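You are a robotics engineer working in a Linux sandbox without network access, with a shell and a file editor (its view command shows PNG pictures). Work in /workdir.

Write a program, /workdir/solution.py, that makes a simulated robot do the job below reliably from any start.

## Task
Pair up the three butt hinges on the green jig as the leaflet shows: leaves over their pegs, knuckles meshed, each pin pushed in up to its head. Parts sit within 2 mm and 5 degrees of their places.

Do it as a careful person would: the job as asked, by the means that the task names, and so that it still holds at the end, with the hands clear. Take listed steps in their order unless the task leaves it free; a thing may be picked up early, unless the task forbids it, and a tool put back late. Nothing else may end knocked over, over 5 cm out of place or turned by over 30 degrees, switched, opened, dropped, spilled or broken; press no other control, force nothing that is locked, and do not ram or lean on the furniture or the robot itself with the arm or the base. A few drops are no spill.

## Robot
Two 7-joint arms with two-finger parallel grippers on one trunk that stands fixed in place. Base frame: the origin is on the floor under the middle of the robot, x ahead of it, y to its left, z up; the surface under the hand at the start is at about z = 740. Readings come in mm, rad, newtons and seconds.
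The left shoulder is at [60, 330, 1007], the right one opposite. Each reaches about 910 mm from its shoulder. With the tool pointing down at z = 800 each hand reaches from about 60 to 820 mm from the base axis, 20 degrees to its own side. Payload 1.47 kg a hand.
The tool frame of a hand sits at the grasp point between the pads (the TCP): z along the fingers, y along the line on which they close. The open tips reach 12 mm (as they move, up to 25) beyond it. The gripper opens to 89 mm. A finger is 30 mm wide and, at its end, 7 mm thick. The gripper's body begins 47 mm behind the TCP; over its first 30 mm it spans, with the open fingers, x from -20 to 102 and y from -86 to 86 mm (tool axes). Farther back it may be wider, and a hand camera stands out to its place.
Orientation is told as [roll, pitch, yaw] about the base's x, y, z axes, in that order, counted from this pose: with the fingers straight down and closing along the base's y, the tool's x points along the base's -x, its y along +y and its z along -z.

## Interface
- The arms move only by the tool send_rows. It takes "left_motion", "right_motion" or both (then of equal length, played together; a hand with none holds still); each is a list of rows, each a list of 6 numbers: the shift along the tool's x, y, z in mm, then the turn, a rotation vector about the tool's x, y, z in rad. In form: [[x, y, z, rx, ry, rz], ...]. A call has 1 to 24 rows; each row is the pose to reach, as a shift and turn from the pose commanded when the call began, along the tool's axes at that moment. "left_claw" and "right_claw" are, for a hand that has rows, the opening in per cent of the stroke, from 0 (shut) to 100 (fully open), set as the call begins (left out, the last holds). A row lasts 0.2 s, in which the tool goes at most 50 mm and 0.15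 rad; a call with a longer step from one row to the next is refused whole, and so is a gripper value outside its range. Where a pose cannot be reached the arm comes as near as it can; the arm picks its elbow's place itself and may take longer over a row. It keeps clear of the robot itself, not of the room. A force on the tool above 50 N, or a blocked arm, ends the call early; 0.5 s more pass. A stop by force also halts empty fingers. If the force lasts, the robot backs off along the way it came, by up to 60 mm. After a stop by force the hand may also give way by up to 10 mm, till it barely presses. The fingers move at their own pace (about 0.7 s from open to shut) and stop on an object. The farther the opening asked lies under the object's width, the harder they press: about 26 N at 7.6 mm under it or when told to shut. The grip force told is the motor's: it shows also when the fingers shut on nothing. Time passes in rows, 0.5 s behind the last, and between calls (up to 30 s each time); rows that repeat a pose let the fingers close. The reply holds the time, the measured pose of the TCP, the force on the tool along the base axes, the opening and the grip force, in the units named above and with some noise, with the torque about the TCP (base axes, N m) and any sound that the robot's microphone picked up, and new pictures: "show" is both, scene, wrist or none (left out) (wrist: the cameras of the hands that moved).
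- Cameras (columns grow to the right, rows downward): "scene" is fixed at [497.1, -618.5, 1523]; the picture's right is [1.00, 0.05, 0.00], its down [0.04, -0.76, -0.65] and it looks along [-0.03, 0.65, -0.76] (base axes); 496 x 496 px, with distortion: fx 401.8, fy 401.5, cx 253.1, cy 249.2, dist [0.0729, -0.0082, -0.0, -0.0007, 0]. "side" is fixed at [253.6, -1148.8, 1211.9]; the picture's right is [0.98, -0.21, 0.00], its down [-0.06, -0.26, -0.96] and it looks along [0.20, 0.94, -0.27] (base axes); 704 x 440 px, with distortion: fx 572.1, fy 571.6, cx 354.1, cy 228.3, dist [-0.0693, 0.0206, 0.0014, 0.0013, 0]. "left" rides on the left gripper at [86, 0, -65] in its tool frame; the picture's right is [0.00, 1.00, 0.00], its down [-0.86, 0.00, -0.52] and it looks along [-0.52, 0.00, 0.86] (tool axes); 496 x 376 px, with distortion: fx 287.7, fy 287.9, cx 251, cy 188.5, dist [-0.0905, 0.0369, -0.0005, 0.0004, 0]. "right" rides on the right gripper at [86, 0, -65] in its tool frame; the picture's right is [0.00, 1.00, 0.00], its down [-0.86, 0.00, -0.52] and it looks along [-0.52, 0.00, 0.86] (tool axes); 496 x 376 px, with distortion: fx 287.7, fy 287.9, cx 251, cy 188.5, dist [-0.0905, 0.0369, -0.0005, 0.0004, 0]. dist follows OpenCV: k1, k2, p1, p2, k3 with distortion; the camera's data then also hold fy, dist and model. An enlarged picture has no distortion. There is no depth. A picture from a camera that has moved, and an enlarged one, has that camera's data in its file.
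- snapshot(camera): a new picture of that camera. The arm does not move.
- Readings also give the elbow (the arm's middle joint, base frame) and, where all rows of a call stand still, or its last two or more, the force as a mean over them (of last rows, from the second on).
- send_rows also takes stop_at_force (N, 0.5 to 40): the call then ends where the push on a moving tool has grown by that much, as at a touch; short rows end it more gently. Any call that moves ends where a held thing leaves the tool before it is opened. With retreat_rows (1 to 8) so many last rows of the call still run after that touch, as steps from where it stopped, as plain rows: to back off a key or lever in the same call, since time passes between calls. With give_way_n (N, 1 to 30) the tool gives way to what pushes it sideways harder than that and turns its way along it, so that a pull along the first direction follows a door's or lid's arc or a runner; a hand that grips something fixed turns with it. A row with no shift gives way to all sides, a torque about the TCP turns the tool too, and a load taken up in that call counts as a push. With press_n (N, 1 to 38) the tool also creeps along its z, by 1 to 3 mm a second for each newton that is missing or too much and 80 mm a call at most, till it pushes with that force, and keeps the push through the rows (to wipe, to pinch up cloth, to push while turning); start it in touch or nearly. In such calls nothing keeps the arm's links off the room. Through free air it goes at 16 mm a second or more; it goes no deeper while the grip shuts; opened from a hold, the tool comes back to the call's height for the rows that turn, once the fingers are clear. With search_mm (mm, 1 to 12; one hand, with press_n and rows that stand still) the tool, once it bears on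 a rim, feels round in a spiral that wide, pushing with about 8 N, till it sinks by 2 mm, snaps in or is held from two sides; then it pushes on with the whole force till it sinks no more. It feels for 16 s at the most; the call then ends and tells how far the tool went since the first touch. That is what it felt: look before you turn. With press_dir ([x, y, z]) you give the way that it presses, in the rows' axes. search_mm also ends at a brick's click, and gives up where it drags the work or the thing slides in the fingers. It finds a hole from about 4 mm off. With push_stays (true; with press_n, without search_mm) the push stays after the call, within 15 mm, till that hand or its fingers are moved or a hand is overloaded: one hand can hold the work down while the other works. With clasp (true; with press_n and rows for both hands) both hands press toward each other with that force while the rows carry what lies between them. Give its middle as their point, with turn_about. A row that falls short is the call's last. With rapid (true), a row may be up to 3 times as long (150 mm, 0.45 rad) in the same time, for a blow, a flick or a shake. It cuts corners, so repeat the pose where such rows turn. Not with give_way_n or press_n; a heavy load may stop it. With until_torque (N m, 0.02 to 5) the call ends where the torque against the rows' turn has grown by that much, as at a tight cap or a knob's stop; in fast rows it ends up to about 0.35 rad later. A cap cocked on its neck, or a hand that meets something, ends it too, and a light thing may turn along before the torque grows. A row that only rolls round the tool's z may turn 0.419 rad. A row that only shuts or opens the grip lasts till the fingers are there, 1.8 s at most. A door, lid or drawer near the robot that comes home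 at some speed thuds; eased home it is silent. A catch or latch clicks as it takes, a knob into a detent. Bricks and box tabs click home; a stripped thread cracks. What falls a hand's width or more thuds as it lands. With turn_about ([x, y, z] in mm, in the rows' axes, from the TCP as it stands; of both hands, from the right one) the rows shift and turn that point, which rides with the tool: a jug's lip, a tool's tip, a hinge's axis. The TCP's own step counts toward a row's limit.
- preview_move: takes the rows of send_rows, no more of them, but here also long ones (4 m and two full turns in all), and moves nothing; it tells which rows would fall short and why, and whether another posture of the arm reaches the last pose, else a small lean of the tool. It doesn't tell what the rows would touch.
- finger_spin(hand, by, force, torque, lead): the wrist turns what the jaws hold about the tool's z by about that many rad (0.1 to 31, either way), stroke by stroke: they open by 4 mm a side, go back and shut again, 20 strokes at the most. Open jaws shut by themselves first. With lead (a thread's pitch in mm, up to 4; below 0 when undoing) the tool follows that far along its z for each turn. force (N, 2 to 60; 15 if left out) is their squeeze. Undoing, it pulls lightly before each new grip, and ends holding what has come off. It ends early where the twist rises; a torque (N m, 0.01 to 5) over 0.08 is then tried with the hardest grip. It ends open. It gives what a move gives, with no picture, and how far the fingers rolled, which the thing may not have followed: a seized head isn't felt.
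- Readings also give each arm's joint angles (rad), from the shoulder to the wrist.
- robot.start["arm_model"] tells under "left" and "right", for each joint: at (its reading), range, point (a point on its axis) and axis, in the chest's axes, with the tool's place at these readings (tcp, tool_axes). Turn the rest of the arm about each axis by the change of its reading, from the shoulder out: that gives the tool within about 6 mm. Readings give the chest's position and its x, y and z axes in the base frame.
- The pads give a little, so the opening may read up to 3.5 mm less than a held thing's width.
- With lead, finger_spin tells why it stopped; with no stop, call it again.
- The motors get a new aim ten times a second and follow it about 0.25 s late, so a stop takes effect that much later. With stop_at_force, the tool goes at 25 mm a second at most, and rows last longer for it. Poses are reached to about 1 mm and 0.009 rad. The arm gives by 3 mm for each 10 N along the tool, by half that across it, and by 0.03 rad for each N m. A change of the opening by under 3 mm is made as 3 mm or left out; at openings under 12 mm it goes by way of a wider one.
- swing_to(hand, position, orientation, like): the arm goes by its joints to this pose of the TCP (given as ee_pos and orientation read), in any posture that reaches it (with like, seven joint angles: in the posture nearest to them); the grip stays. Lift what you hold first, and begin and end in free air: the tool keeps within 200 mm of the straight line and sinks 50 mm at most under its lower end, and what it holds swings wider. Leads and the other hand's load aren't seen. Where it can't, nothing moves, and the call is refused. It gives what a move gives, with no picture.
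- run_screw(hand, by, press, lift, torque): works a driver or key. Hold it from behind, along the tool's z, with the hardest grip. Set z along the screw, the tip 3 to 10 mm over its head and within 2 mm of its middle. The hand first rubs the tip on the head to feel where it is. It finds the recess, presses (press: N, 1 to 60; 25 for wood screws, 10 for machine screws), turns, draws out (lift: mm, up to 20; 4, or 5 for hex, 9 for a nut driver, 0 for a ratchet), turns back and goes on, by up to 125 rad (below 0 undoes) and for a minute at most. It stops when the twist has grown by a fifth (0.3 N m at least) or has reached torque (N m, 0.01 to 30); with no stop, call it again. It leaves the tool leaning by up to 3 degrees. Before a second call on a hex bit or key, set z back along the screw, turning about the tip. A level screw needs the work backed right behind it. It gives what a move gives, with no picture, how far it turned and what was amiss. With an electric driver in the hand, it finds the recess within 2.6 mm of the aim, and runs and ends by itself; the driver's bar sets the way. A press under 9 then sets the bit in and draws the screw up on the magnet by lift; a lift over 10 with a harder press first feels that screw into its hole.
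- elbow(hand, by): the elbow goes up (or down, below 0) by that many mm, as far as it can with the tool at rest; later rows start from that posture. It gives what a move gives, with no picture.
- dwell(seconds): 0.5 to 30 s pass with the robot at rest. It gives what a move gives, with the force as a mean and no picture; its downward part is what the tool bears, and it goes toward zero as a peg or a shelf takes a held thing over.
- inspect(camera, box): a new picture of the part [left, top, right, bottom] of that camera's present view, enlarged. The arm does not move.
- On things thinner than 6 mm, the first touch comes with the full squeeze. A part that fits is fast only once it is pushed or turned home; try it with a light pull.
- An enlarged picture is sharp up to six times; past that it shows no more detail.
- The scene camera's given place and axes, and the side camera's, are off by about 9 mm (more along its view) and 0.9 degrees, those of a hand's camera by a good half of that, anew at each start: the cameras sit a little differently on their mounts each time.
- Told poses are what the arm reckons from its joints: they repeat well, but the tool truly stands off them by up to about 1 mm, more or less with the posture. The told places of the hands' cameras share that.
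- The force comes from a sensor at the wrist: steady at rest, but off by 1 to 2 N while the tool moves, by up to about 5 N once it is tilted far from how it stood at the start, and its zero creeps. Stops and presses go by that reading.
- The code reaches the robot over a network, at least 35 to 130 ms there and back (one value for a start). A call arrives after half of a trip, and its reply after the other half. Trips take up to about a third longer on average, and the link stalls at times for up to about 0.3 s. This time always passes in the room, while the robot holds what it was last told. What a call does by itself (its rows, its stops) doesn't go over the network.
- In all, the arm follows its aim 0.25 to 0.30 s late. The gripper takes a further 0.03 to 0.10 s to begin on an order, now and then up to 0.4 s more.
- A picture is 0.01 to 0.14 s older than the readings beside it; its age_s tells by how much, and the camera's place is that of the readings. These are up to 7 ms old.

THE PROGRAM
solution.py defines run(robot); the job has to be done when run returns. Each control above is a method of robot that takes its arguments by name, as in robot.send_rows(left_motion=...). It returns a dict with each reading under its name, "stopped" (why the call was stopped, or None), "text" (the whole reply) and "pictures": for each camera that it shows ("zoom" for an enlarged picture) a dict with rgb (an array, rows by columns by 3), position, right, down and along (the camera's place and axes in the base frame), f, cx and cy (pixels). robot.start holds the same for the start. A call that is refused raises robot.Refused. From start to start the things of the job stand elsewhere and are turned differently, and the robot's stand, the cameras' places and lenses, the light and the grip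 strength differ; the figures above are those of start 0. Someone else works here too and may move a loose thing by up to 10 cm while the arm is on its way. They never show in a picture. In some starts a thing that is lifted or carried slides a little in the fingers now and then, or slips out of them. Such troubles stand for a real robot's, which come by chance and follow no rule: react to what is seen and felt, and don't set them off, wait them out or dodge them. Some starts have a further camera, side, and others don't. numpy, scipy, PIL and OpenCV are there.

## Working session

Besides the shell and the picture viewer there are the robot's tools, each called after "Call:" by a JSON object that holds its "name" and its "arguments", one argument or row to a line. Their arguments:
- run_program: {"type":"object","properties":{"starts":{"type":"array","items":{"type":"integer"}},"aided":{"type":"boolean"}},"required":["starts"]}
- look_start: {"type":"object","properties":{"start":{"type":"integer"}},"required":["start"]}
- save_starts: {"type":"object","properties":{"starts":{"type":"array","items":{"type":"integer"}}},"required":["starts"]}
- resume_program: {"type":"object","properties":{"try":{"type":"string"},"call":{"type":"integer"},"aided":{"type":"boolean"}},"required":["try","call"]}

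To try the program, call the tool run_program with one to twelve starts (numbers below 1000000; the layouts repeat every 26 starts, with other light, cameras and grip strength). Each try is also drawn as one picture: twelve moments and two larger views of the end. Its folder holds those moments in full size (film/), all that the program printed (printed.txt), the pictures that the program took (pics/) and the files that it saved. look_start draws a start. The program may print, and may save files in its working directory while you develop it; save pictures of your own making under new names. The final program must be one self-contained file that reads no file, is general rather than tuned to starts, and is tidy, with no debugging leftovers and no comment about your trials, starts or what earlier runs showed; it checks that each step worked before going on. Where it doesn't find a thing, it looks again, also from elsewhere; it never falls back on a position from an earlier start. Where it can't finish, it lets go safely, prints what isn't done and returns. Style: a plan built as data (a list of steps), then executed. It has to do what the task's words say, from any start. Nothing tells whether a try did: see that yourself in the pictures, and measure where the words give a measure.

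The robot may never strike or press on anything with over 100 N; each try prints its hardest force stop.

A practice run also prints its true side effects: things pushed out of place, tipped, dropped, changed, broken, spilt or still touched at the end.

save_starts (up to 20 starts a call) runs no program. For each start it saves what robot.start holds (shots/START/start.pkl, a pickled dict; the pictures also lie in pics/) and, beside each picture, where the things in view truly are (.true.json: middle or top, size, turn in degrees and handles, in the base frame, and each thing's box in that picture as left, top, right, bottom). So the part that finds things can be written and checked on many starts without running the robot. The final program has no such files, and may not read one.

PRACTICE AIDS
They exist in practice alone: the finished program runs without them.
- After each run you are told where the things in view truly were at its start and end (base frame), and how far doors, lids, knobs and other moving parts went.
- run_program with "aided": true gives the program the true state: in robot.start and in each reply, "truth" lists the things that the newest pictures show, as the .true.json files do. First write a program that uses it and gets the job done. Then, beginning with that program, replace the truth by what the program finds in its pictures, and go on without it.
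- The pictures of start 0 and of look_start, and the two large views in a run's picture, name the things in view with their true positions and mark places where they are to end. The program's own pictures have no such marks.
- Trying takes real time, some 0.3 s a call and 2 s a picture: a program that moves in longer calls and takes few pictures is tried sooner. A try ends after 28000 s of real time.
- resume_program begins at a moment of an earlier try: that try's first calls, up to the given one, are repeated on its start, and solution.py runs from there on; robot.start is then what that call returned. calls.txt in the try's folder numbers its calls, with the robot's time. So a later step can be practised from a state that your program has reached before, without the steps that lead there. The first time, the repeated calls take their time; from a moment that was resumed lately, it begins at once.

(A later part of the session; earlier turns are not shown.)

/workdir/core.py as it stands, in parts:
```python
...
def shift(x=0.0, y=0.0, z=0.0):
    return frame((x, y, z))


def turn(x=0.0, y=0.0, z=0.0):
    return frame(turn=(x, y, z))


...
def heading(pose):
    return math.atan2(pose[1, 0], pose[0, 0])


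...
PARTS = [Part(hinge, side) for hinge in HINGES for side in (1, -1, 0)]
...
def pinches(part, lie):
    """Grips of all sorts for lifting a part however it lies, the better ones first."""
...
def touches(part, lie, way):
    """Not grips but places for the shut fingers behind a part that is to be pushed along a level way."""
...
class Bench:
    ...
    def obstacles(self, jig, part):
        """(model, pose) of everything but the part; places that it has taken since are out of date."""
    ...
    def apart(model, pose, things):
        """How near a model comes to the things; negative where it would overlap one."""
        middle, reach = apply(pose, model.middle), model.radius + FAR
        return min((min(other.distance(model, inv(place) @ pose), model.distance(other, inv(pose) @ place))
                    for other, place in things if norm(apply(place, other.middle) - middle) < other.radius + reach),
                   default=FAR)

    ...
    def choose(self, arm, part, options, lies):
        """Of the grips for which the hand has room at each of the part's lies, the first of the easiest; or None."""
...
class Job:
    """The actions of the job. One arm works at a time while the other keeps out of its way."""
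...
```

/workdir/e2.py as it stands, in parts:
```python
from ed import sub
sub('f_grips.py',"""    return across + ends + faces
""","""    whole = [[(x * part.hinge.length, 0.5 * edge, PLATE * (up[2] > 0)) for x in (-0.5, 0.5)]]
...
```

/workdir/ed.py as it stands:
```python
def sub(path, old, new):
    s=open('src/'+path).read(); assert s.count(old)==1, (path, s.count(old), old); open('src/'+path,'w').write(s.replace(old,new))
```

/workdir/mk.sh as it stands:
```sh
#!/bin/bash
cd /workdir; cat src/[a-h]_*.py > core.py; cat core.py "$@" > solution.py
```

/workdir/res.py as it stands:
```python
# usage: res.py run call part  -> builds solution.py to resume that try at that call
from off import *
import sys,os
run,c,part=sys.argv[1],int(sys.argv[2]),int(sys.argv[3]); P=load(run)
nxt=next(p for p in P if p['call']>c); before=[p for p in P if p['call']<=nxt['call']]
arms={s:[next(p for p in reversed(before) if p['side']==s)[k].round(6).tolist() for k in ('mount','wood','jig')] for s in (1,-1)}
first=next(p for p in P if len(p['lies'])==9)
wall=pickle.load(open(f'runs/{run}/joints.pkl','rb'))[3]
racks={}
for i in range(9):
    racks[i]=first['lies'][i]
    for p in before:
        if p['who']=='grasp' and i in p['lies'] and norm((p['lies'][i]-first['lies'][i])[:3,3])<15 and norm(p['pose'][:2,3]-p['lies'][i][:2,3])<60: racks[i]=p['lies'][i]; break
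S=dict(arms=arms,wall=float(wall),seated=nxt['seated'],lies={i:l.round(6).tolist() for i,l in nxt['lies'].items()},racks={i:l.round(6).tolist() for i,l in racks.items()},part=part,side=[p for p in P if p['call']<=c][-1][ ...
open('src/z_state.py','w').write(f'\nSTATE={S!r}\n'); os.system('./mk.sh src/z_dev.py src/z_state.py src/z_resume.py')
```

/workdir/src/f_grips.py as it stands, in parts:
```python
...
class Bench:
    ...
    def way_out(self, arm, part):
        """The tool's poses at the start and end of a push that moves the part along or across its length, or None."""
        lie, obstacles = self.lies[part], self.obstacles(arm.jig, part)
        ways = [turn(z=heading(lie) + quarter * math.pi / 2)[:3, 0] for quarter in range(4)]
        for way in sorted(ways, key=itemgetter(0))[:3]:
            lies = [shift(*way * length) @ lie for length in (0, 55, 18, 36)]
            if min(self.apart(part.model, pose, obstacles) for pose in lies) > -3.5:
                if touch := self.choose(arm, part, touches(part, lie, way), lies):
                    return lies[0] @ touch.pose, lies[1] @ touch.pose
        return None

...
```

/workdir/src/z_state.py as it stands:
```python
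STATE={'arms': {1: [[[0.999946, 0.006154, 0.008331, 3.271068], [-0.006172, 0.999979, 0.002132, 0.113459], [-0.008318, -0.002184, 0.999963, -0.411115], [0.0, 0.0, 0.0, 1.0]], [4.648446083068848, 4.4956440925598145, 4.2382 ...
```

```bash
cd /workdir; cat src/h_plan.py; cat src/z_dev.py
```

```text
# ---------------------------------------------------------------- the plan

@dataclass(frozen=True)
class Step:
    title: str
    action: callable
    subjects: tuple = ()
    part: Part = None       # the step counts as done only while this part stays in place
    tries: int = 3


def hinge_steps(hinge):
    pin = Part(hinge, 0)
    return ([Step(f"lay the {leaf} over its pegs", Job.lay_leaf, (leaf,), leaf, 8) for leaf in hinge.leaves]
            + [Step(f"push the {pin} in up to its head", Job.insert_pin, (pin,), pin, 8)])


PLAN = ([Step("find the jig", Job.find_jig),
         Step("calibrate the right camera", Job.calibrate, (-1,)),
         Step("look over the parts on the right", Job.take_stock, (-1,)),
         Step("calibrate the left camera", Job.calibrate, (1,)),
         Step("look over the parts on the left", Job.take_stock, (1,))]
        + [step for hinge in HINGES for step in hinge_steps(hinge)]
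        + [Step(f"inspect the {hinge.finish} hinge", Job.inspect, (hinge,)) for hinge in HINGES[:-1]])


def run(robot):
    job, done, tries = Job(robot), set(), Counter()

    def open_steps():
        return [step for step in PLAN if not (step.part in job.bench.seated if step.part else step in done)]

    while (steps := open_steps()) and tries[steps[0]] < steps[0].tries:
        step = steps[0]
        tries[step] += 1
        try:
            step.action(job, *step.subjects)
            done.add(step)
        except Exception as setback:        # whatever went wrong, the step is tried anew or the hands let go
            print(f"Could not {step.title}: {setback}.")
    job.let_go()
    print("Not done: " + "; ".join(step.title for step in steps) if steps else "All three hinges are paired up.")


# ======== development logging
import pickle, traceback, sys, os, time
np.set_printoptions(precision=2,suppress=True,linewidth=200)
LOG=open('dev.txt','w'); N=[0]; CALL=[0]; TRUTH={}; PICS=[]; LAST={}; JOB=[None]; PEND=[]; JOINTS=[]
def log(*a): print(*a,file=LOG,flush=True)
def fmt(v): return '['+' '.join(f'{x:.1f}' for x in v[:3])+'|'+' '.join(f'{1000*x:.0f}' for x in v[3:])+']'
def pfmt(p): return '('+' '.join(f'{x:.0f}' for x in p[:3,3])+f' h{math.degrees(heading(p)):.0f} p{math.degrees(math.asin(p[2,0])):.0f} r{math.degrees(math.atan2(p[2,1],p[2,2])):.0f})'
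def caller(skip=('carry','travel','look_at','carry_over','likeness','look_aslant')):
    f=sys._getframe(2)
    while f and (not isinstance(f.f_locals.get('self'),Job) or f.f_code.co_name in skip or f.f_code.co_name.startswith('<')): f=f.f_back
    return f.f_code.co_name if f else '?'
def draw(sightings,scale=2):
    ims={}
    for s in sightings:
        if not s.sought: continue
        im=ims.setdefault(id(s.view),cv2.resize(s.view.image[...,::-1].astype('uint8'),None,fx=scale,fy=scale,interpolation=cv2.INTER_CUBIC))
        keep=s.support,s.shown; r=s.measure(sightings,2); s.support,s.shown=keep
        if not r: continue
        for q,o in zip(s.view.pixels(apply(s.place(),s.model.points[r[0]])),r[2]):
            x,y=np.round((q+.5)*scale-.5).astype(int); im[y:y+2,x:x+2]=(0,255,0) if abs(o)<.9 else (0,0,255)
    return list(ims.values())
_fit=fit
def fit(sightings,unknowns,*a,**k):
    r=_fit(sightings,unknowns,*a,**k); N[0]+=1; c=caller()
    sup=' '.join(f'{s.support:.2f}/{s.shown:.1f}' for s in sightings if s.sought and s.shown>.02)
    if c=='measure_load' and not a:
        if unknowns[0].spread[0]==3: PEND.append(np.mean([s.support for s in sightings if s.sought]))
        return r
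    if c in('recognise','confirm') and np.mean([s.support for s in sightings if s.sought])<0.6: return r
    if c=='locate_jig':
        LAST['tries']=LAST.get('tries',0)+1; LAST['sup']=max(LAST.get('sup',0),sum(s.support*s.shown for s in sightings if s.sought)/(sum(s.shown for s in sightings if s.sought)+.01)); return r
    log(f'   f{N[0]}',c,' '.join(fmt(u.offset) for u in unknowns[:3]),pfmt(unknowns[0].pose) if c in('recognise','confirm') else '','sup',sup)
    cv2.imwrite(f'f{N[0]:03d}.jpg',np.hstack([i[:740] for i in draw(sightings)[-2:]]) if c=='measure_load' else draw(sightings)[-1])
    return r
_move=Arm.move
def move(self,*p,**k):
    r=_move(self,*p,**k); e=six(inv(p[-1])@self.pose); e[:3]=(self.pose-p[-1])[:3,3]
    if k.get('force') or not r: log(f'   c{CALL[0]}',caller(),self.name[0],self.pose[:3,3].round(1),'err',fmt(e),'F',LAST['r'][self.name+'_force'],'gap',self.gap,(self.stopped or '')[:90], '' if r else 'SHORT')
    if not r and not self.stopped: log('   TEXT',' | '.join(l for l in LAST['r']['text'].split('\n') if not l.startswith(('left_','right_','chest','time')))[:200],LAST['r'][self.name+'_joint angles'])
    return r
Arm.move=move
_dip=Arm.dip
def dip(self,pose,corners):
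    r=_dip(self,pose,corners); log(f'   c{CALL[0]} CROSS',self.name[0],f'dip {r:.0f} z {pose[2,3]:.0f}',self.angles[[2,4,5,6]]); return r
Arm.dip=dip
def wrap(cls,name,before=None,after=None):
    f=getattr(cls,name)
    def g(self,*a,**k):
        if before: before(self,*a,**k)
        r=f(self,*a,**k)
        if after: after(r,self,*a,**k)
        return r
    setattr(cls,name,g)
def tname(p): return str(p).replace('pin','button-head pin')
def terr(part,pose):
    t=TRUTH.get(tname(part))
    return '' if t is None or pose is None else f"truth-est {(np.array(t['centre'])-part.middle(pose)).round(1)} yaw {(t['yaw']+(-90 if part.side>0 else 90)-math.degrees(heading(pose))+180)%360-180:.0f} tilt {t['tilt']}"
wrap(Arm,'set_gap',after=lambda r,s,g: log(f'   c{CALL[0]} gap',s.gap,'F',LAST['r'][s.name+'_force'],s.stopped or ''))
for _n in ('recognise','confirm'): wrap(Job,_n,after=lambda r,s,part,views,*a: log(f'  RECOG c{CALL[0]} {part} q {r[0]:.2f} v{2+2*len(a)}',r[1] is not None and pfmt(r[1]),terr(part,r[1])))
def _ml0(s,h=None): PEND.clear(); LAST['hold']=s.load.pose
def _ml(r,s,h=None):
    d=six(inv(LAST['hold'])@s.load.pose)
    log(f'  HELD c{CALL[0]}',fmt(d),'sups',' '.join(f'{100*x:.0f}' for x in PEND),terr(s.load.part,s.load_pose()),'SLID' if norm(d[:3])>3 or norm(d[4:])>.04 else '')
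wrap(Job,'measure_load',_ml0,_ml)
wrap(Job,'seat_offset',None,lambda r,s,v,part,*a: log(f'  SEAT c{CALL[0]} {part}',r is not None and fmt(r),terr(part,s.arm.jig@part.seat)))
def gfmt(T): return f'yaw {math.atan2(T[0,1],-T[1,1]):.2f} lean {math.atan2(T[2,0],-T[2,2]):.2f} roll {-math.asin(T[2,1]):.2f}'
for _n in ('fitting_grip','righting_grip','any_grip'):
    wrap(Bench,_n,after=lambda r,s,arm,part,_n=_n: log('  GRIP',arm.name,_n,r and (f'{gfmt(s.lies[part]@r.pose)} width {r.width:.0f} spare {r.spare} ease {s.ease(arm,s.lies[part]@r.pose):.2f}')))
wrap(Bench,'way_out',after=lambda r,s,arm,part: log('  GRIP way_out',arm.name,r and (pfmt(r[0]),pfmt(r[1]))))
wrap(Bench,'clear_place',after=lambda r,s,arm,part,grip: log('  PUTDOWN at',pfmt(r),gfmt(r@grip.pose)))
def _step(step):
    def act(job,*a):
        JOB[0]=job; log('==',step.title,'call',CALL[0],'t',LAST.get('r',{}).get('time_s'))
        try: step.action(job,*a)
        except Exception as e:
            log('SETBACK',f'c{CALL[0]}',step.title,':',type(e).__name__,e,'' if isinstance(e,Setback) else traceback.format_exc()); raise
        if step.action is Job.take_stock:
            log('  wall',job.bench.wall,'jig',pfmt(job.arm.jig),'d',job.bench.wall-job.arm.jig[1,3])
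            for p,l in job.bench.lies.items():
                if (p.side>0)==(a[0]>0): log('  STOCK',p,p in job.bench.racks,terr(p,l))
    return Step(step.title,act,step.subjects,step.part,step.tries)
PLAN=[_step(s) for s in PLAN]
class Spy:
    def __init__(s,r): s._r=r; s.start=r.start; s.Refused=r.Refused
    def __getattr__(s,n):
        f=getattr(s._r,n)
        def g(**k):
            try: r=f(**k)
            except s.Refused as e:
                log('   REFUSED',n,str(e)[:200]); raise
            CALL[0]+=1
            if 'time_s' in r and 'left_force' in r: LAST['r']=r
            if 'left_joint angles' in r: JOINTS.append((CALL[0],n,caller(()),r['left_joint angles'],r['right_joint angles'],r['left_elbow'],r['right_elbow'],r['left_ee_pos'],r['right_ee_pos'],r.get('stopped')))
            job=JOB[0]; held=tname(job.load.part) if job and job.load else None
            for t in r.get('truth') or []:
                key=t['name']+('L' if t['name']=='parts board' and t['centre'][1]>0 else ''); o=TRUTH.get(key); TRUTH[key]=t
                if o and key!=held and any(w in key for w in ('leaf','pin','board')) and (norm(np.subtract(o['centre'],t['centre']))>3.5 or abs((o['yaw']-t['yaw']+180)%360-180)>3):
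                    log('   TRUTH c%d'%CALL[0],key,o['centre'],o['yaw'],'->',t['centre'],t['yaw'],'tilt',t['tilt'])
            if held in TRUTH and caller(())!='release' and 'left_force' in r and r.get('truth') and any(t['name']==held for t in r['truth']):
                a=job.arm; P=frame(r[a.name+'_ee_pos']); P[:3,:3]=Rotation.from_euler('xyz',r[a.name+'_orientation']).as_matrix()@TOOL_AT_ZERO
                t=TRUTH[held]; c=apply(inv(P),t['centre']); o=LAST.get('inhand')
                if o and o[0] is job.load and norm(c-o[1])>2.6: log('   SLIDE c%d'%CALL[0],caller(()),held,(P[:3,:3]@(c-o[1])).round(1),'tilt',o[2],'->',t['tilt'],'at',t['centre'],'gap',r[a.name+'_finger_gap'])
                LAST['inhand']=job.load,c,t['tilt']
            if r.get('stopped') and 'force' not in r['stopped'] and 'push' not in r['stopped']: log('   STOP c%d'%CALL[0],n,r['stopped'][:150])
            snd=[l for l in r.get('text','').split('\n') if 'sound' in l.lower() or 'heard' in l.lower()]
            if snd: log('   SOUND',snd)
            if n in('snapshot','inspect'):
                a=job and job.arms[1 if k['camera']=='left' else -1]
                PICS.append(dict(call=CALL[0],who=caller(),pic=r['pictures'].get('zoom') or r['pictures'][k['camera']],truth=r.get('truth'),side=a.side,gap=a.gap,mount=a.mount,wood=a.wood,jig=a.jig,pose=a.pose,
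                    seated=[PARTS.index(p) for p in job.bench.seated],lies={PARTS.index(p):l for p,l in job.bench.lies.items()},load=job.load and (PARTS.index(job.load.part),job.load.pose)))
            return r
        return g
_run=run
def run(robot):
    t0=time.process_time()
    try: _run(Spy(robot))
    except Exception: log(traceback.format_exc()); print('EXC',traceback.format_exc()[-300:])
    log('END calls',CALL[0],'t',LAST['r']['time_s'],'cpu',round(time.process_time()-t0))
    job=JOB[0]
    if TRUTH: log('FINAL',' '.join(f"{norm(np.array(TRUTH[tname(p)]['centre'])-p.middle(job.arm.jig@p.seat)):.1f}" for p in PARTS if tname(p) in TRUTH))
    pickle.dump((JOINTS,robot.start['arm_model'],robot.start['chest position'],job.bench.wall),open('joints.pkl','wb'))
    pickle.dump(PICS,open('pics.pkl','wb'))
def _lj(r,s,view,guess,*a,**k):
    d=(r-guess)[:3,3]
    log(f'   JIG c{CALL[0]}',d.round(1),f"sup {LAST['sup']:.2f} tries {LAST['tries']}",'FAR' if LAST['tries']>1 else '')
wrap(Job,'locate_jig',lambda *a,**k: LAST.update(tries=0,sup=0),_lj)
```

```bash
cd /workdir; cat off.py; cat src/b_arm.py src/e_motion.py; grep -n "GRIP\|RECOG\|SETBACK" runs/067_start14/dev.txt | tail -30 | cut -c1-220
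```

```text
import pickle,glob,time
from core import *
import core
from dbg import draw,tname
from mont import mont
np.set_printoptions(precision=2,suppress=True,linewidth=200)
class R: start=pickle.load(open('shots/0/start.pkl','rb'))
def fmt(v): return 'None' if v is None else '['+' '.join(f'{x:.1f}' for x in v[:3])+'|'+' '.join(f'{1000*x:.0f}' for x in v[3:])+']'
def load(run): return pickle.load(open(f'runs/{run}/pics.pkl','rb'))
def state(p):
    job=Job(R); a=job.arm=job.arms[p['side']]
    a.mount,a.wood,a.jig,a.gap=p['mount'],p['wood'],p['jig'],p['gap']; a.reading=p['pose']
    job.bench.seated={PARTS[i] for i in p['seated']}; job.bench.lies={PARTS[i]:l for i,l in p['lies'].items()}
    view=View(p['pic'],p['gap'],p['mount']); a.look=lambda:view
    if p['load']: part=PARTS[p['load'][0]]; job.load=Load(part,fitting_grips(part)[0],p['load'][1])
    return job,view
def truth(p,part):
    return next((t for t in p['truth'] or [] if t['name']==tname(part)),None)
FITS=[]
_fit=core.fit
def fit(s,u,*a,**k):
    r=_fit(s,u,*a,**k); FITS.append((s,u)); return r
core.fit=fit
# ---------------------------------------------------------------- the arm's kinematics

class Kinematics:
    """One arm as a chain of joint axes, used to choose postures with the elbow up."""

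    def __init__(self, model, chest):
        self.at = np.array(model["at"])
        self.limits = np.array(model["range"]).T
        self.axes = np.array(model["axis"])
        self.points = np.array(model["point"]) + chest
        self.tool = frame(np.array(model["tcp"]) + chest)
        self.tool[:3, :3] = Rotation.from_matrix(np.array(model["tool_axes"]).T).as_matrix()
        self.shoulder = self.points[0]

    def forward(self, angles):
        """The tool's pose, and a point on each joint's axis."""
        pose, points = np.eye(4), []
        rotations = Rotation.from_rotvec(self.axes * (angles - self.at)[:, None]).as_matrix()
        for point, rotation in zip(self.points, rotations):
            points.append(apply(pose, point))
            step = np.eye(4)
            step[:3, :3], step[:3, 3] = rotation, point - rotation @ point
            pose = pose @ step
        return pose @ self.tool, np.array(points)

    def stretch(self, pose):
        """Distance from the shoulder to the wrist with the tool at this pose."""
        x, y, z = apply(inv(pose), self.shoulder)
        return math.hypot(math.hypot(x, y) - WRIST_OFFSET, z + WRIST_TO_TCP)

    def posture(self, pose):
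        """Joint angles for the pose with the elbow up, or None.

        Where the tool leans far forward, the right elbow goes outward so that the wrist stays bent.
        The left elbow comes no nearer to the wall than its shoulder or its hand.
        """
        x, y = pose[:2, 3] - self.shoulder[:2]
        sense = self.axes[0, 2]
        bearing, out = math.atan2(y, x) * sense, sense > 0 and pose[0, 2] > 0.55
        roll = bearing - heading(pose) * sense + 1.2 * out
        liked = np.array([bearing, 0.2, 0.4 * out, 2.0, -1.2 * out, 0.8, math.remainder(roll, 2 * math.pi)])
        lowest, highest = self.limits[0] + 0.1, self.limits[1] - 0.1
        lowest[5] = 0.2 if out else lowest[5]

        def errors(angles):
            now, points = self.forward(angles)
            beyond = max(0, points[3, 1] - max(abs(self.shoulder[1]), pose[1, 3]))
            off = six(inv(pose) @ now) * np.repeat((0.1, 30), 3)
            return np.r_[off, (angles - liked)[[2, 4]] * (1, 0.3), 0.03 * beyond]

        first = liked.clip(lowest + 0.1, highest - 0.1)
        found = least_squares(errors, first, bounds=(lowest, highest), ftol=1e-3, max_nfev=60)
        return found.x if norm(found.fun[:6]) < 0.3 else None

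    def dip(self, start, end, corners):
        """How far corners that ride with the tool sink under both ends of the way from one posture to another."""
        heights = [apply(self.forward(angles)[0], corners)[:, 2].min() for angles in np.linspace(start, end, 12)]
        return min(heights[0], heights[-1]) - min(heights)

# ---------------------------------------------------------------- one arm with its hand and camera

class Setback(Exception):
    """A step did not work and has to be tried anew."""


TOOL_AT_ZERO = np.diag([-1.0, 1.0, -1.0])
MOST_ROWS = 24
PARKED = 340.0          # the idle hand waits so far to its side of the jig
MOST_ACROSS = 150.0     # and the working one comes no farther over to that side


class Arm:
    """Moves one arm and takes its pictures. Poses are those that its camera's told place implies."""

    def __init__(self, robot, name, side):
        self.robot, self.name, self.side = robot, name, side
        self.kinematics = Kinematics(robot.start["arm_model"][name], np.array(robot.start["chest position"]))
        self.mount = np.eye(4)      # from the camera's told place to its true one
        self.bias = np.eye(4)       # from the tool's reading to its pose
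        self.picture_size = None
        self.wood = None            # the bench's colour in its camera
        self.jig = None             # the jig's pose as this arm sees it
        self.note(robot.start)

    def note(self, reply):
        self.reading = frame(reply[self.name + "_ee_pos"])
        self.reading[:3, :3] = Rotation.from_euler("xyz", reply[self.name + "_orientation"]).as_matrix() @ TOOL_AT_ZERO
        self.angles = np.array(reply[self.name + "_joint angles"])
        self.gap = reply[self.name + "_finger_gap"]
        self.stopped = reply.get("stopped")

    @property
    def pose(self):
        return self.reading @ self.bias

    def look(self):
        view = View(self.robot.snapshot(camera=self.name)["pictures"][self.name], self.gap, self.mount)
        self.bias, self.picture_size = inv(self.reading) @ view.told @ inv(CAMERA), view.size
        return view

    def look_closer(self, backdrop=None):
        """The middle of the camera's view, enlarged."""
        box = [quarters * length // 4 for quarters in (1, 3) for length in self.picture_size]
        picture = self.robot.inspect(camera=self.name, box=box)["pictures"]["zoom"]
        return View(picture, self.gap, self.mount, backdrop)

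    def send(self, poses, gap=None, force=None):
        call = {self.name + "_motion": [six(inv(self.reading) @ pose @ inv(self.bias)).tolist() for pose in poses]}
        if gap is not None:
            call[self.name + "_claw"] = float(np.clip(100 * gap / STROKE, 0, 100))
        if force is not None:
            call["stop_at_force"] = force
        self.note(self.robot.send_rows(**call))
        return not self.stopped and norm((self.pose - poses[-1])[:3, 3]) < 8

    def move(self, *poses, step=40, settle=2, gap=None, force=None):
        """Go straight through the poses, `step` mm a row; with `force`, up to a touch. Tells whether it got there."""
        path = []
        for start, end in zip((self.pose,) + poses, poses):
            leg = six(inv(start) @ end)
            count = math.ceil(max(norm(leg[:3]) / step, norm(leg[3:]) / 0.11, 1))
            path += [start @ frame(*np.split(leg * (i + 1) / count, 2)) for i in range(count)]
        path += path[-1:] * settle
        return all(self.send(path[first:first + MOST_ROWS], gap, force) for first in range(0, len(path), MOST_ROWS))

    def set_gap(self, gap):
        self.send([self.pose] * 3, gap)

    def swing(self, pose):
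        """Go by the joints into the preferred posture, which rows would not keep; by rows if that is not possible."""
        reading, like = pose @ inv(self.bias), self.kinematics.posture(pose)
        if like is None:
            return self.move(pose)
        orientation = Rotation.from_matrix(reading[:3, :3] @ TOOL_AT_ZERO).as_euler("xyz")
        try:
            self.note(self.robot.swing_to(hand=self.name, position=reading[:3, 3].tolist(),
                                          orientation=orientation.tolist(), like=like.tolist()))
        except self.robot.Refused:
            return self.move(pose)
        return not self.stopped

    def dip(self, pose, corners):
        """How far corners that ride with the tool would sink in a swing to this pose."""
        like = self.kinematics.posture(pose)
        return math.inf if like is None else self.kinematics.dip(self.angles, like, corners)

    def range_to(self, spot):
        return norm(spot[:2] - self.kinematics.shoulder[:2])

    def across(self, y):
        """How far a y lies beyond the middle of the jig, toward the other arm."""
        return self.side * (self.jig[1, 3] - y)

    def looking_at(self, spot, distance, lean=None, yaw=0.0):
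        """The tool's pose that has a spot in the middle of the picture."""
        if lean is None:
            lean = np.interp(self.range_to(spot), (220, 320, 800, 880), (-0.2, 0.25, 0.8, 1.05))
        return shift(*spot) @ leaning(lean, yaw) @ shift(*-apply(CAMERA, (0, 0, distance)))

278:  GRIP left fitting_grip None
279:  GRIP right righting_grip None
280:  GRIP left righting_grip None
281:  GRIP right any_grip None
282:  GRIP left any_grip None
283:  GRIP way_out right None
284:  GRIP way_out left None
285:SETBACK c268 push the steel pin in up to its head : Setback there is no room to grip it 
288:  RECOG c275 steel pin q 0.97 v2 (626 -70 747 h2 p-2 r0) truth-est [-1.2 -0.3 -0.5] yaw -1 tilt 29
292:  RECOG c282 steel pin q 0.87 v4 (626 -69 747 h3 p-2 r-0) truth-est [-1.3 -0.4 -0.9] yaw -2 tilt 29
293:  GRIP right fitting_grip None
294:  GRIP left fitting_grip None
295:  GRIP right righting_grip None
296:  GRIP left righting_grip None
297:  GRIP right any_grip None
298:  GRIP left any_grip None
299:  GRIP way_out right None
300:  GRIP way_out left None
301:SETBACK c282 push the steel pin in up to its head : Setback there is no room to grip it 
304:  RECOG c289 steel pin q 0.96 v2 (626 -70 747 h3 p-2 r0) truth-est [-1.3 -0.3 -0.8] yaw -2 tilt 29
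308:  RECOG c296 steel pin q 0.89 v4 (626 -70 747 h3 p-2 r-0) truth-est [-1.2 -0.3 -0.8] yaw -2 tilt 29
309:  GRIP right fitting_grip None
310:  GRIP left fitting_grip None
311:  GRIP right righting_grip None
312:  GRIP left righting_grip None
313:  GRIP right any_grip None
314:  GRIP left any_grip None
315:  GRIP way_out right None
316:  GRIP way_out left None
317:SETBACK c296 push the steel pin in up to its head : Setback there is no room to grip it 
```

```bash
cd /workdir; cat t61.py | head -50; cat t60.py | head -40
```

```text
from sim8 import *
for s in range(13):
    job=layout(s); b=job.bench; o=[]
    for p in PARTS:
        arm=job.arms[1 if p.side>0 else -1]; g=b.fitting_grip(arm,p); o.append(None if g is None else [x is g for x in fitting_grips(p)].index(True)); b.seated.add(p)
    print(s,o)
from off import *
import json
for s in (0,3,5,8):
    T=[]
    for f in glob.glob(f'shots/{s}/pics/*.true.json'):
        d=json.load(open(f)); d=d if isinstance(d,list) else d.get('things',d)
        for t in d:
            if not any(u['centre']==t['centre'] for u in T): T.append(t)
    for b in T:
        if b['name'] in('parts board','pin cradle'):
            a=math.radians(b['yaw']); F=shift(*b['centre'])@turn(z=a)
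            print(s,b['name'],b['size'],[(t['name'][:11],apply(inv(F),t['centre'])[:2].round(1).tolist(),round(t['yaw']-b['yaw'])) for t in T if ('leaf' in t['name'] or 'head pin' in t['name']) and abs(apply(inv(F),t['centre'])[1])<20 and abs(apply(inv(F),t['centre'])[0])<100])
P=load('064_start17'); p=[q for q in P if q['who']=='examine'][0]; job,v=state(p)
exec(open('src/z_state.py').read())
ims=[]
for p in [q for q in P if q['who'] in('examine','confirm')][1:4]:
    job,v=state(p); im=cv2.resize(p['pic']['rgb'][...,::-1].copy(),None,fx=3,fy=3,interpolation=cv2.INTER_CUBIC)
    P0=load('062_start17'); first=next(q for q in P0 if q['who']=='grasp' and norm(q['pose'][:2,3]-q['lies'][7][:2,3])<60 and 7 not in q['seated'])
    L=first['lies'][7]; pts=v.pixels(apply(inv(v.camera)@L,PARTS[7].rack.points))
    for q in pts: x,y=np.round((q+.5)*3-.5).astype(int); im[y:y+2,x:x+2]=(0,0,255)
    c=((pts.mean(0))*3).astype(int); ims.append(im[max(0,c[1]-220):c[1]+220,c[0]-260:c[0]+220][:400])
cv2.imwrite('v/s62.png',np.hstack(ims))
```

```bash
cd /workdir; ./mk.sh; python3 res.py 067_start14 282 2; cat > t62.py <<'EOF'
from off import *
exec(open('src/z_state.py').read())
job=Job(R)
for s in (1,-1):
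    a=job.arms[s]; a.mount,a.wood,a.jig=(np.array(x) for x in STATE['arms'][s])
b=job.bench
b.wall=STATE['wall']; b.seated={PARTS[i] for i in STATE['seated']}
b.lies={PARTS[i]:np.array(l) for i,l in STATE['lies'].items()}
b.racks={PARTS[i]:np.array(l) for i,l in STATE['racks'].items()}
part=PARTS[2]; arm=job.arms[-1]
lie=b.lies[part]; print(lie, arm.jig[:3,3])
obs=b.obstacles(arm.jig,part)
for q in range(4):
    way=turn(z=heading(lie)+q*math.pi/2)[:3,0]
    print(way,[round(min(b.apart(part.model,shift(*way*L)@lie,[o]) for o in obs),1) for L in (0,10,18,25,36,45,55,70)])
    for L in (15,25,40,55):
        lies=[shift(*way*l)@lie for l in (0,L,L/3,2*L/3)]
        t=b.choose(arm,part,touches(part,lie,way),lies)
        print('  ',L,t and (lie@t.pose)[:3,3].round(), 'then grip', [bool(b.choose(arm,part,pinches(part,lies[1]),[lies[1]]))])
for o in obs: print(o[1][:3,3].round(), round(b.apart(part.model,lie,[o]),1))
EOF
time python3 t62.py
```

```text
[[  1.    -0.04   0.03 626.31]
 [  0.04   1.     0.   -69.47]
 [ -0.03  -0.     1.   746.47]
 [  0.     0.     0.     1.  ]] [614.85  89.95 740.16]
[1.   0.04 0.  ] [np.float64(2.9), np.float64(2.5), np.float64(2.3), np.float64(2.3), np.float64(0.2), np.float64(-4.8), np.float64(-6.3), np.float64(-6.7)]
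   15 [598. -76. 774.] then grip [False]
   25 [598. -76. 774.] then grip [False]
   40 [598. -76. 774.] then grip [False]
   55 [598. -76. 774.] then grip [False]
[-0.04  1.    0.  ] [np.float64(2.9), np.float64(-5.0), np.float64(-5.0), np.float64(-5.0), np.float64(-5.0), np.float64(-5.0), np.float64(-5.0), np.float64(-5.0)]
   15 [625. -95. 766.] then grip [False]
   25 [634. -96. 770.] then grip [False]
   40 [ 634. -111.  770.] then grip [False]
   55 None then grip [False]
[-1.   -0.04  0.  ] [np.float64(2.9), np.float64(3.4), np.float64(3.7), np.float64(2.5), np.float64(-4.4), np.float64(-4.6), np.float64(-4.7), np.float64(-4.7)]
   15 [645. -73. 775.] then grip [True]
   25 [645. -73. 775.] then grip [False]
   40 [645. -73. 775.] then grip [False]
   55 None then grip [False]
[ 0.04 -1.    0.  ] [np.float64(2.9), np.float64(12.9), np.float64(13.5), np.float64(11.1), np.float64(7.9), np.float64(3.7), np.float64(-0.9), np.float64(-4.7)]
   15 None then grip [True]
   25 None then grip [True]
   40 None then grip [True]
   55 None then grip [True]
[615.  90. 740.] 2.9
[665. 188. 774.] 30.0
[665. 188. 774.] 30.0
[615.  90. 740.] 30.0
[ 562. -115.  762.] 21.5
[ 682. -213.  765.] 30.0
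[487.   5. 762.] 30.0
[ 688. -262.  765.] 30.0
[638. 471. 762.] 30.0
[666. 408. 762.] 30.0
[693. 338. 761.] 30.0
[522. -54. 762.] 30.0
[ 671. -164.  766.] 30.0
[638. 471. 762.] 30.0
[ 562. -115.  762.] 23.9
[ 682. -213.  765.] 30.0
[666. 408. 762.] 30.0
[487.   5. 762.] 30.0
[ 688. -262.  765.] 30.0
real	0m45.771s
user	0m45.623s
sys	0m0.098s
```

```bash
cd /workdir; python3 - <<'EOF'
from ed import sub
sub('f_grips.py', '''        for way in sorted(ways, key=itemgetter(0))[:3]:
            lies = [shift(*way * length) @ lie for length in (0, 55, 18, 36)]
''', '''        for length, way in product((55, 27), sorted(ways, key=itemgetter(0))[:3]):
            lies = [shift(*way * length * thirds / 3) @ lie for thirds in (0, 3, 1, 2)]
''')
EOF
./mk.sh; python3 res.py 067_start14 282 2; tail -3 solution.py | cut -c1-150
```

```text
    job.bench.handled=set(job.bench.seated)|{PARTS[STATE['part']]}
    job.arm=job.arms[STATE['side']]; job.arm.look(); job.arms[-STATE["side"]].look()
PLAN=[_step(Step('resume',resumed))]+[s for s in PLAN if s.part is PARTS[STATE['part']] or s.part==PARTS[STATE['part']]]
```

Call:
{"name": "resume_program", "arguments": {
  "try": "067_start14",
  "call": 282,
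  "aided": true
}}

```text
start 14: the program ran to its end; ended at 620 s after 78 calls; force stops 0; side effects: none; picture: runs/068_start14/film.png
truly, at the start (base frame, mm): steel three-knuckle leaf middle [686.0, 352.0, 768.0], turned 113.0 degrees; steel two-knuckle leaf middle [530.0, -68.0, 768.0], turned -58.0 degrees; steel button-head pin middle [713.0, -157.0, 765.0], turned -80.0 degrees; brass three-knuckle leaf middle [630.0, 485.0, 768.0], turned 113.0 degrees; brass two-knuckle leaf middle [568.0, -129.0, 768.0], turned -58.0 degrees; brass button-head pin middle [715.0, -207.0, 765.0], turned -80.0 degrees; black three-knuckle leaf middle [658.0, 419.0, 768.0], turned 113.0 degrees; black two-knuckle leaf middle [492.0, -7.0, 768.0], turned -58.0 degrees; black button-head pin middle [718.0, -258.0, 765.0], turned -80.0 degrees; pin cradle middle [713.0, -207.0, 752.0], turned -80.0 degrees; parts board middle [530.0, -68.0, 751.0], turned -58.0 degrees; grooved roller middle [529.0, -450.0, 748.0], turned -90.0 degrees; grooved roller middle [599.0, -495.0, 748.0], turned -90.0 degrees; black slide block middle [689.0, -505.0, 754.0], turned -90.0 degrees; grooved roller middle [514.0, -525.0, 748.0], turned -90.0 degrees; grooved roller middle [604.0, -575.0, 748.0], turned -90.0 degrees
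truly, at the end (base frame, mm): steel three-knuckle leaf middle [664.0, 204.0, 780.0], turned 90.0 degrees; steel two-knuckle leaf middle [664.0, 172.0, 780.0], turned -90.0 degrees; steel button-head pin middle [658.0, 188.0, 780.0], turned -89.0 degrees; brass three-knuckle leaf middle [630.0, 485.0, 768.0], turned 113.0 degrees; brass two-knuckle leaf middle [568.0, -129.0, 768.0], turned -58.0 degrees; brass button-head pin middle [715.0, -208.0, 765.0], turned -80.0 degrees; black three-knuckle leaf middle [658.0, 419.0, 768.0], turned 113.0 degrees; black two-knuckle leaf middle [492.0, -7.0, 768.0], turned -58.0 degrees; black button-head pin middle [718.0, -258.0, 765.0], turned -80.0 degrees; parts board middle [530.0, -68.0, 751.0], turned -58.0 degrees; grooved roller middle [529.0, -450.0, 748.0], turned -90.0 degrees; parts board middle [658.0, 419.0, 751.0], turned -67.0 degrees; grooved roller middle [514.0, -525.0, 748.0], turned -90.0 degrees; grooved roller middle [599.0, -495.0, 748.0], turned -90.0 degrees; pin cradle middle [713.0, -207.0, 752.0], turned -80.0 degrees
All three hinges are paired up.
```

```bash
cd /workdir; cp -r src old/src_068; ./mk.sh; cp solution.py old/solution_069.py; wc -l solution.py; awk 'length>120' solution.py; python3 -m pyflakes solution.py 2>&1 | head; grep -n "open(\|pickle\|truth\|print(\|start [0-9]\|TODO\|debug" solution.py; cat src/a_geometry.py
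```

```text
1693 solution.py
python3.13: No module named pyflakes
1691:            print(f"Could not {step.title}: {setback}.")
1693:    print("Not done: " + "; ".join(step.title for step in steps) if steps else "All three hinges are paired up.")
"""Pair up three butt hinges on the green jig.

The hand cameras find the jig and the parts by fitting edge models to their
pictures. Each part is picked up, measured in the fingers, brought to its
place and checked there. Lengths are in mm, angles in rad, forces in N.
"""
import math
from collections import Counter
from contextlib import suppress
from dataclasses import dataclass, replace
from functools import cached_property, lru_cache
from itertools import product
from operator import itemgetter

import cv2
import numpy as np
from scipy.optimize import least_squares
from scipy.spatial import ConvexHull
from scipy.spatial.transform import Rotation

# ---------------------------------------------------------------- frames

inv = np.linalg.inv
norm = np.linalg.norm


def frame(position=(0, 0, 0), turn=(0, 0, 0)):
    """4 x 4 pose from a position and a rotation vector."""
    pose = np.eye(4)
    pose[:3, :3] = Rotation.from_rotvec(turn).as_matrix()
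    pose[:3, 3] = position
    return pose


def shift(x=0.0, y=0.0, z=0.0):
    return frame((x, y, z))


def turn(x=0.0, y=0.0, z=0.0):
    return frame(turn=(x, y, z))


def six(pose):
    """Position and rotation vector of a pose."""
    return np.r_[pose[:3, 3], Rotation.from_matrix(pose[:3, :3]).as_rotvec()]


def apply(pose, points):
    return np.asarray(points, float) @ pose[:3, :3].T + pose[:3, 3]


def heading(pose):
    return math.atan2(pose[1, 0], pose[0, 0])


def lifted(pose, height):
    return shift(z=height) @ pose


def leaning(lean, yaw=0.0, roll=0.0):
    """Tool axes with the camera ahead and the fingers `lean` forward of straight down."""
    return turn(z=yaw) @ turn(x=roll) @ turn(y=-lean) @ turn(x=math.pi)


# ---------------------------------------------------------------- shapes

FAR = 30.0              # distances beyond this are not told apart


def block(xs, ys, zs):
    return np.array([(x, y, z) for x in xs for y in ys for z in zs], float)


def lathe(origin, axis, profile, sides=24):
    """Corners of a turned body; the profile lists (place along the axis, radius)."""
    angles = 2 * np.pi * np.arange(sides) / sides
    rings = [np.c_[np.full(sides, at), r * np.cos(angles), r * np.sin(angles)] for at, r in profile]
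    return np.roll(np.vstack(rings), axis, axis=1) + origin


class Solid:
    """A convex body."""

    def __init__(self, corners):
        self.corners = np.asarray(corners, float)
        self.hull = ConvexHull(self.corners)
        self.planes = np.unique(self.hull.equations.round(6), axis=0)
        self.middle = (self.corners.min(0) + self.corners.max(0)) / 2
        self.radius = norm(self.corners - self.middle, axis=1).max()

    def edges(self):
        """Each edge as its two ends and the normals of its two faces."""
        normals = self.hull.equations[:, :3]
        for i, neighbours in enumerate(self.hull.neighbors):
            for k, j in enumerate(neighbours):
                if j > i and normals[i] @ normals[j] < 0.9999:
                    a, b = self.corners[np.delete(self.hull.simplices[i], k)]
                    yield a, b, normals[i], normals[j]

    def hides(self, points, eye):
        """Which points the body hides from the eye."""
        rays, to_middle = eye - points, self.middle - points
        along = np.clip((rays * to_middle).sum(1) / (rays * rays).sum(1), 0, 1)
        near = norm(to_middle - along[:, None] * rays, axis=1) < self.radius
        depth = -0.12 - points[near] @ self.planes[:, :3].T - self.planes[:, 3]
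        rate = rays[near] @ self.planes[:, :3].T + 1e-9
        crossing = depth / rate
        hidden = np.zeros(len(points), bool)
        hidden[near] = (np.where(rate < 0, crossing, 0).max(1).clip(0)
                        < np.where(rate > 0, crossing, 1).min(1).clip(None, 1))
        return hidden

    def distance(self, points):
        """Lower bound of the nearest point's distance from the body; negative inside."""
        near = points[norm(points - self.middle, axis=1) < self.radius + FAR]
        return (near @ self.planes[:, :3].T + self.planes[:, 3]).max(1).min(initial=FAR)


class Model:
    """Convex bodies and the sampled edges by which a picture shows them.

    `rims` are circles (middle, axis, side they face, radius); `bulk` are
    bodies that hide things but whose own edges are not looked for. `cue` tells how
    an edge shows: as a step in colour, as one in hue alone (where highlights would be
    false edges) or as a ridge. A `slim` model is placed by its axis and its ends.
    """

    def __init__(self, bodies, rims=(), bulk=(), spacing=1.5, cue="colour", slim=False):
        self.cue = cue
        self.solids = [Solid(corners) for corners in bodies]
        lines = [edge for solid in self.solids for edge in solid.edges()]
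        self.solids += [Solid(corners) for corners in bulk]
        for middle, axis, side, radius in rims:
            circle, normal = lathe(middle, axis, [(0, radius)]), side * np.eye(3)[axis]
            lines += [(a, b, normal, normal) for a, b in zip(circle, np.roll(circle, 1, 0))]
        rows = []
        for a, b, one, other in lines:
            length = norm(b - a)
            count = math.ceil(length / spacing)
            sharp = one is other or (one @ other < 0.7 and cue == "colour")
            rows += [np.r_[a + (b - a) * (i + 0.5) / count, (b - a) / length, one, other, sharp,
                           math.sqrt(length / count / spacing)] for i in range(count)]
        rows = np.array(rows)
        self.points, self.tangents, *self.normals = np.hsplit(rows[:, :12], 4)
        self.sharp, self.weights = rows[:, 12] > 0, rows[:, 13]
        self.anchors = self.points * (1, 0, 0) if slim else self.points
        self.corners = np.vstack([solid.corners for solid in self.solids])
        self.middle = (self.corners.min(0) + self.corners.max(0)) / 2
        self.radius = norm(self.corners - self.middle, axis=1).max()

    def hides(self, points, eye):
        return np.any([solid.hides(points, eye) for solid in self.solids], axis=0)

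    def distance(self, other, pose):
        """How near the edges and corners of another model, placed in this one's frame, come to it."""
        points = apply(pose, np.vstack([other.points, other.corners]))
        return min(solid.distance(points) for solid in self.solids)

    def outline(self, eye):
        """Indices of the edge samples that show from the eye."""
        one, other = (((eye - self.points) * normal).sum(1) > 0 for normal in self.normals)
        index = np.flatnonzero((one != other) | (self.sharp & one))
        return index[~self.hides(self.points[index], eye)]


def underside(model, pose):
    """Height of a model's lowest corner."""
    return apply(pose, model.corners)[:, 2].min()


# ---------------------------------------------------------------- the things of the job

BENCH_Z = 740.0
RAIL_HEIGHT = 22.0      # the racks hold the parts so high above the bench
BLOCK_HEIGHT = 34.0     # the jig's blocks carry the leaves so high
PEG_HEIGHT = 6.6
PLATE = 3.0             # thickness of a leaf
KNUCKLE = 6.0           # radius of a knuckle, and the height of its bore
SHANK, HEAD = 3.0, 6.5  # radii of a pin
HEAD_LENGTH = 13.0


@dataclass(frozen=True)
class Hinge:
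    """The jig's frame: on the bench under the front end of the middle hinge, x along the pins."""
    finish: str
    length: float
    width: float        # of a leaf, from the pin's axis to its outer edge
    station: float      # y of its axis on the jig

    @property
    def leaves(self):
        return Part(self, 1), Part(self, -1)

    def holes(self, side):
        """(x, y) of a leaf's screw holes, from the middle of the hinge."""
        x = self.length / 2 - (10 if side > 0 else 20)
        return [(end * x, side * (self.width - 13)) for end in (-1, 1)]

    def knuckles(self, side):
        """From and to where a leaf's knuckles run along the axis."""
        pitch, end = self.length / 5, self.length / 2
        return [(max(-end, (k - 0.5) * pitch + 0.5 - (k == -2)), min(end, (k + 0.5) * pitch - 0.5 + (k == 2)))
                for k in ((-2, 0, 2) if side > 0 else (-1, 1))]


HINGES = (Hinge("steel", 100, 38, 98), Hinge("brass", 88, 35, 0), Hinge("black", 76, 32, -98))


@dataclass(frozen=True)
class Part:
    """A leaf (side +1: three knuckles, plate to the left; -1: two knuckles) or a pin (side 0).

    A leaf's frame lies under the middle of its knuckles' axis, a pin's on its axis under the head.
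    """
    hinge: Hinge
    side: int

    def __str__(self):
        return f"{self.hinge.finish} {('pin', 'three-knuckle leaf', 'two-knuckle leaf')[self.side]}"

    @property
    def is_pin(self):
        return self.side == 0

    @property
    def other_leaf(self):
        return Part(self.hinge, -self.side)

    @property
    def seat(self):
        """Where the part belongs, in the jig's frame."""
        if self.is_pin:
            return shift(0, self.hinge.station, BLOCK_HEIGHT + KNUCKLE)
        return shift(self.hinge.length / 2, self.hinge.station, BLOCK_HEIGHT)

    @property
    def racked(self):
        """How it lies on its rack, over the base's origin."""
        return shift(z=BENCH_Z + RAIL_HEIGHT + SHANK * self.is_pin)

    @property
    def flat(self):
        """How it lies on the bare bench."""
        if self.is_pin:
            return shift(z=BENCH_Z + HEAD) @ turn(y=(HEAD - SHANK) / self.hinge.length)
        return shift(z=BENCH_Z)

    @property
    def tilts(self):
        """Ways of lying that look alike from above: for a leaf, on a slope to either side, and upside down."""
        if self.is_pin:
            return [np.eye(4)]
        plate = shift(*self.model.middle[:2], PLATE / 2)
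        return [plate @ turn(x=roll) @ turn(y=over) @ inv(plate) for over in (0, math.pi) for roll in (0, 0.4, -0.4)]

    def middle(self, pose):
        return apply(pose, self.model.middle)

    @property
    @lru_cache(maxsize=None)
    def rack(self):
        """The stretch of rack under it, in its frame."""
        x, y, _ = self.model.middle
        half, floor = 22 if self.is_pin else 32, BENCH_Z - self.racked[2, 3]
        x += 38 - self.hinge.length / 2 if self.is_pin else 0
        rails = [block((x + end * 22, x + end * 30), (y - half + 2, y + half - 2), (floor + 9.5, 0)) for end in (-1, 1)]
        return Model(rails + [block((x - 41, x + 41), (y - half, y + half), (floor, floor + 9.5))], spacing=3)

    @property
    @lru_cache(maxsize=None)
    def centre_line(self):
        """Of a pin's shank."""
        return Model([lathe((0, 0, 0), 0, [(10, 0.02), (self.hinge.length - 8, 0.02)], 4)], cue="ridge")

    @property
    @lru_cache(maxsize=None)
    def model(self):
        length, width, side = self.hinge.length, self.hinge.width, self.side
        if self.is_pin:
            return Model([lathe((0, 0, 0), 0, [(-HEAD_LENGTH, 4.5), (-11.6, HEAD), (-1, HEAD), (0, 5.5)]),
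                          lathe((0, 0, 0), 0, [(-1, SHANK), (length - 4.7, SHANK), (length - 1, 1.4)])],
                         cue="colour" if self.hinge.finish == "black" else "hue", slim=True)
        spans = self.hinge.knuckles(side)
        plate = block((-length / 2, length / 2), (7 * side, width * side), (0, PLATE))
        knuckles = [lathe((0, 0, KNUCKLE), 0, [(a, KNUCKLE), (b, KNUCKLE)]) for a, b in spans]
        rims = [((x, y, PLATE), 2, 1, 4.1) for x, y in self.hinge.holes(side)]
        rims += [((x, y, 0), 2, -1, 2.7) for x, y in self.hinge.holes(side)]
        tabs = [block(span, (2 * side, 8 * side), (0, PLATE)) for span in spans]
        return Model([plate] + knuckles, rims, tabs)


def jig_model():
    bodies = [block((0.2, 119.4), (-149.5, 149.5), (0, 10.1))]
    for hinge in HINGES:
        y, half, end = hinge.station, hinge.width - 7.1, hinge.length
        bodies.append(block((1.05, end - 0.15), (y - half, y + half), (10.1, BLOCK_HEIGHT)))
        bodies.append(block((end + 1.15, end + 8.9), (y - 5.9, y + 5.9), (10.1, 45.9)))
        bodies += [lathe((end / 2 + x, y + across, BLOCK_HEIGHT), 2,
                         [(0, 2.35), (2.4, 2.35), (PEG_HEIGHT, 0.86)], 16)
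                   for x, across in hinge.holes(1) + hinge.holes(-1)]
    return Model(bodies, spacing=2.5)


JIG = jig_model()
LEAFLET = Model([np.vstack([block((145, 400), (-220, 220), (0,)), block((290, 400), (-220, 220), (220,))])], spacing=10)
PARTS = [Part(hinge, side) for hinge in HINGES for side in (1, -1, 0)]

# ---------------------------------------------------------------- the hand

STROKE = 88.9
CAMERA = shift(86.3, 0, -64.7) @ turn(y=-0.543) @ turn(z=math.pi / 2)
PALM = Model([block((-20, 102), (-60, 60), (-47, -77)), block((-42, 42), (-50, 50), (-77, -200))], spacing=8)
WRIST_OFFSET, WRIST_TO_TCP = 76.0, 247.0


def fingertip(gap):
    """How far the fingers reach beyond the TCP; they swing on links of 55 mm."""
    return math.sqrt(55 ** 2 - (gap / 2 - 9) ** 2) - 30.5


def slab(half_width, ys, top, tip, corner):
    """A finger's plate with a rounded end."""
    arc = [(half_width - corner * (1 - math.cos(a)), tip - corner * (1 - math.sin(a)))
           for a in np.linspace(0, math.pi / 2, 6)]
    return np.array([(s * x, y, z) for x, z in arc + [(half_width, top)] for s in (1, -1) for y in ys])


@lru_cache(maxsize=64)
def hand_model(gap):
    """The fingers and their links in the tool's frame."""
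    tip, y = fingertip(gap), gap / 2
    finger = [slab(15, (y, y + 2), tip - 40, tip - 1, 2.5), slab(16, (y + 2, y + 7), tip - 42, tip, 3)]
    links = block((-13, 13), (y + 1, y + 21), (tip - 37, tip - 50)), block((-13, 13), (y, y + 45), (tip - 65,))
    bulk = [slab(9, (y + 7, y + 15), tip - 42, tip - 5, 7), np.vstack(links)]
    finger, bulk = (bodies + [body * (1, -1, 1) for body in bodies] for bodies in (finger, bulk))
    return Model(finger, bulk=bulk, spacing=1.0)
```

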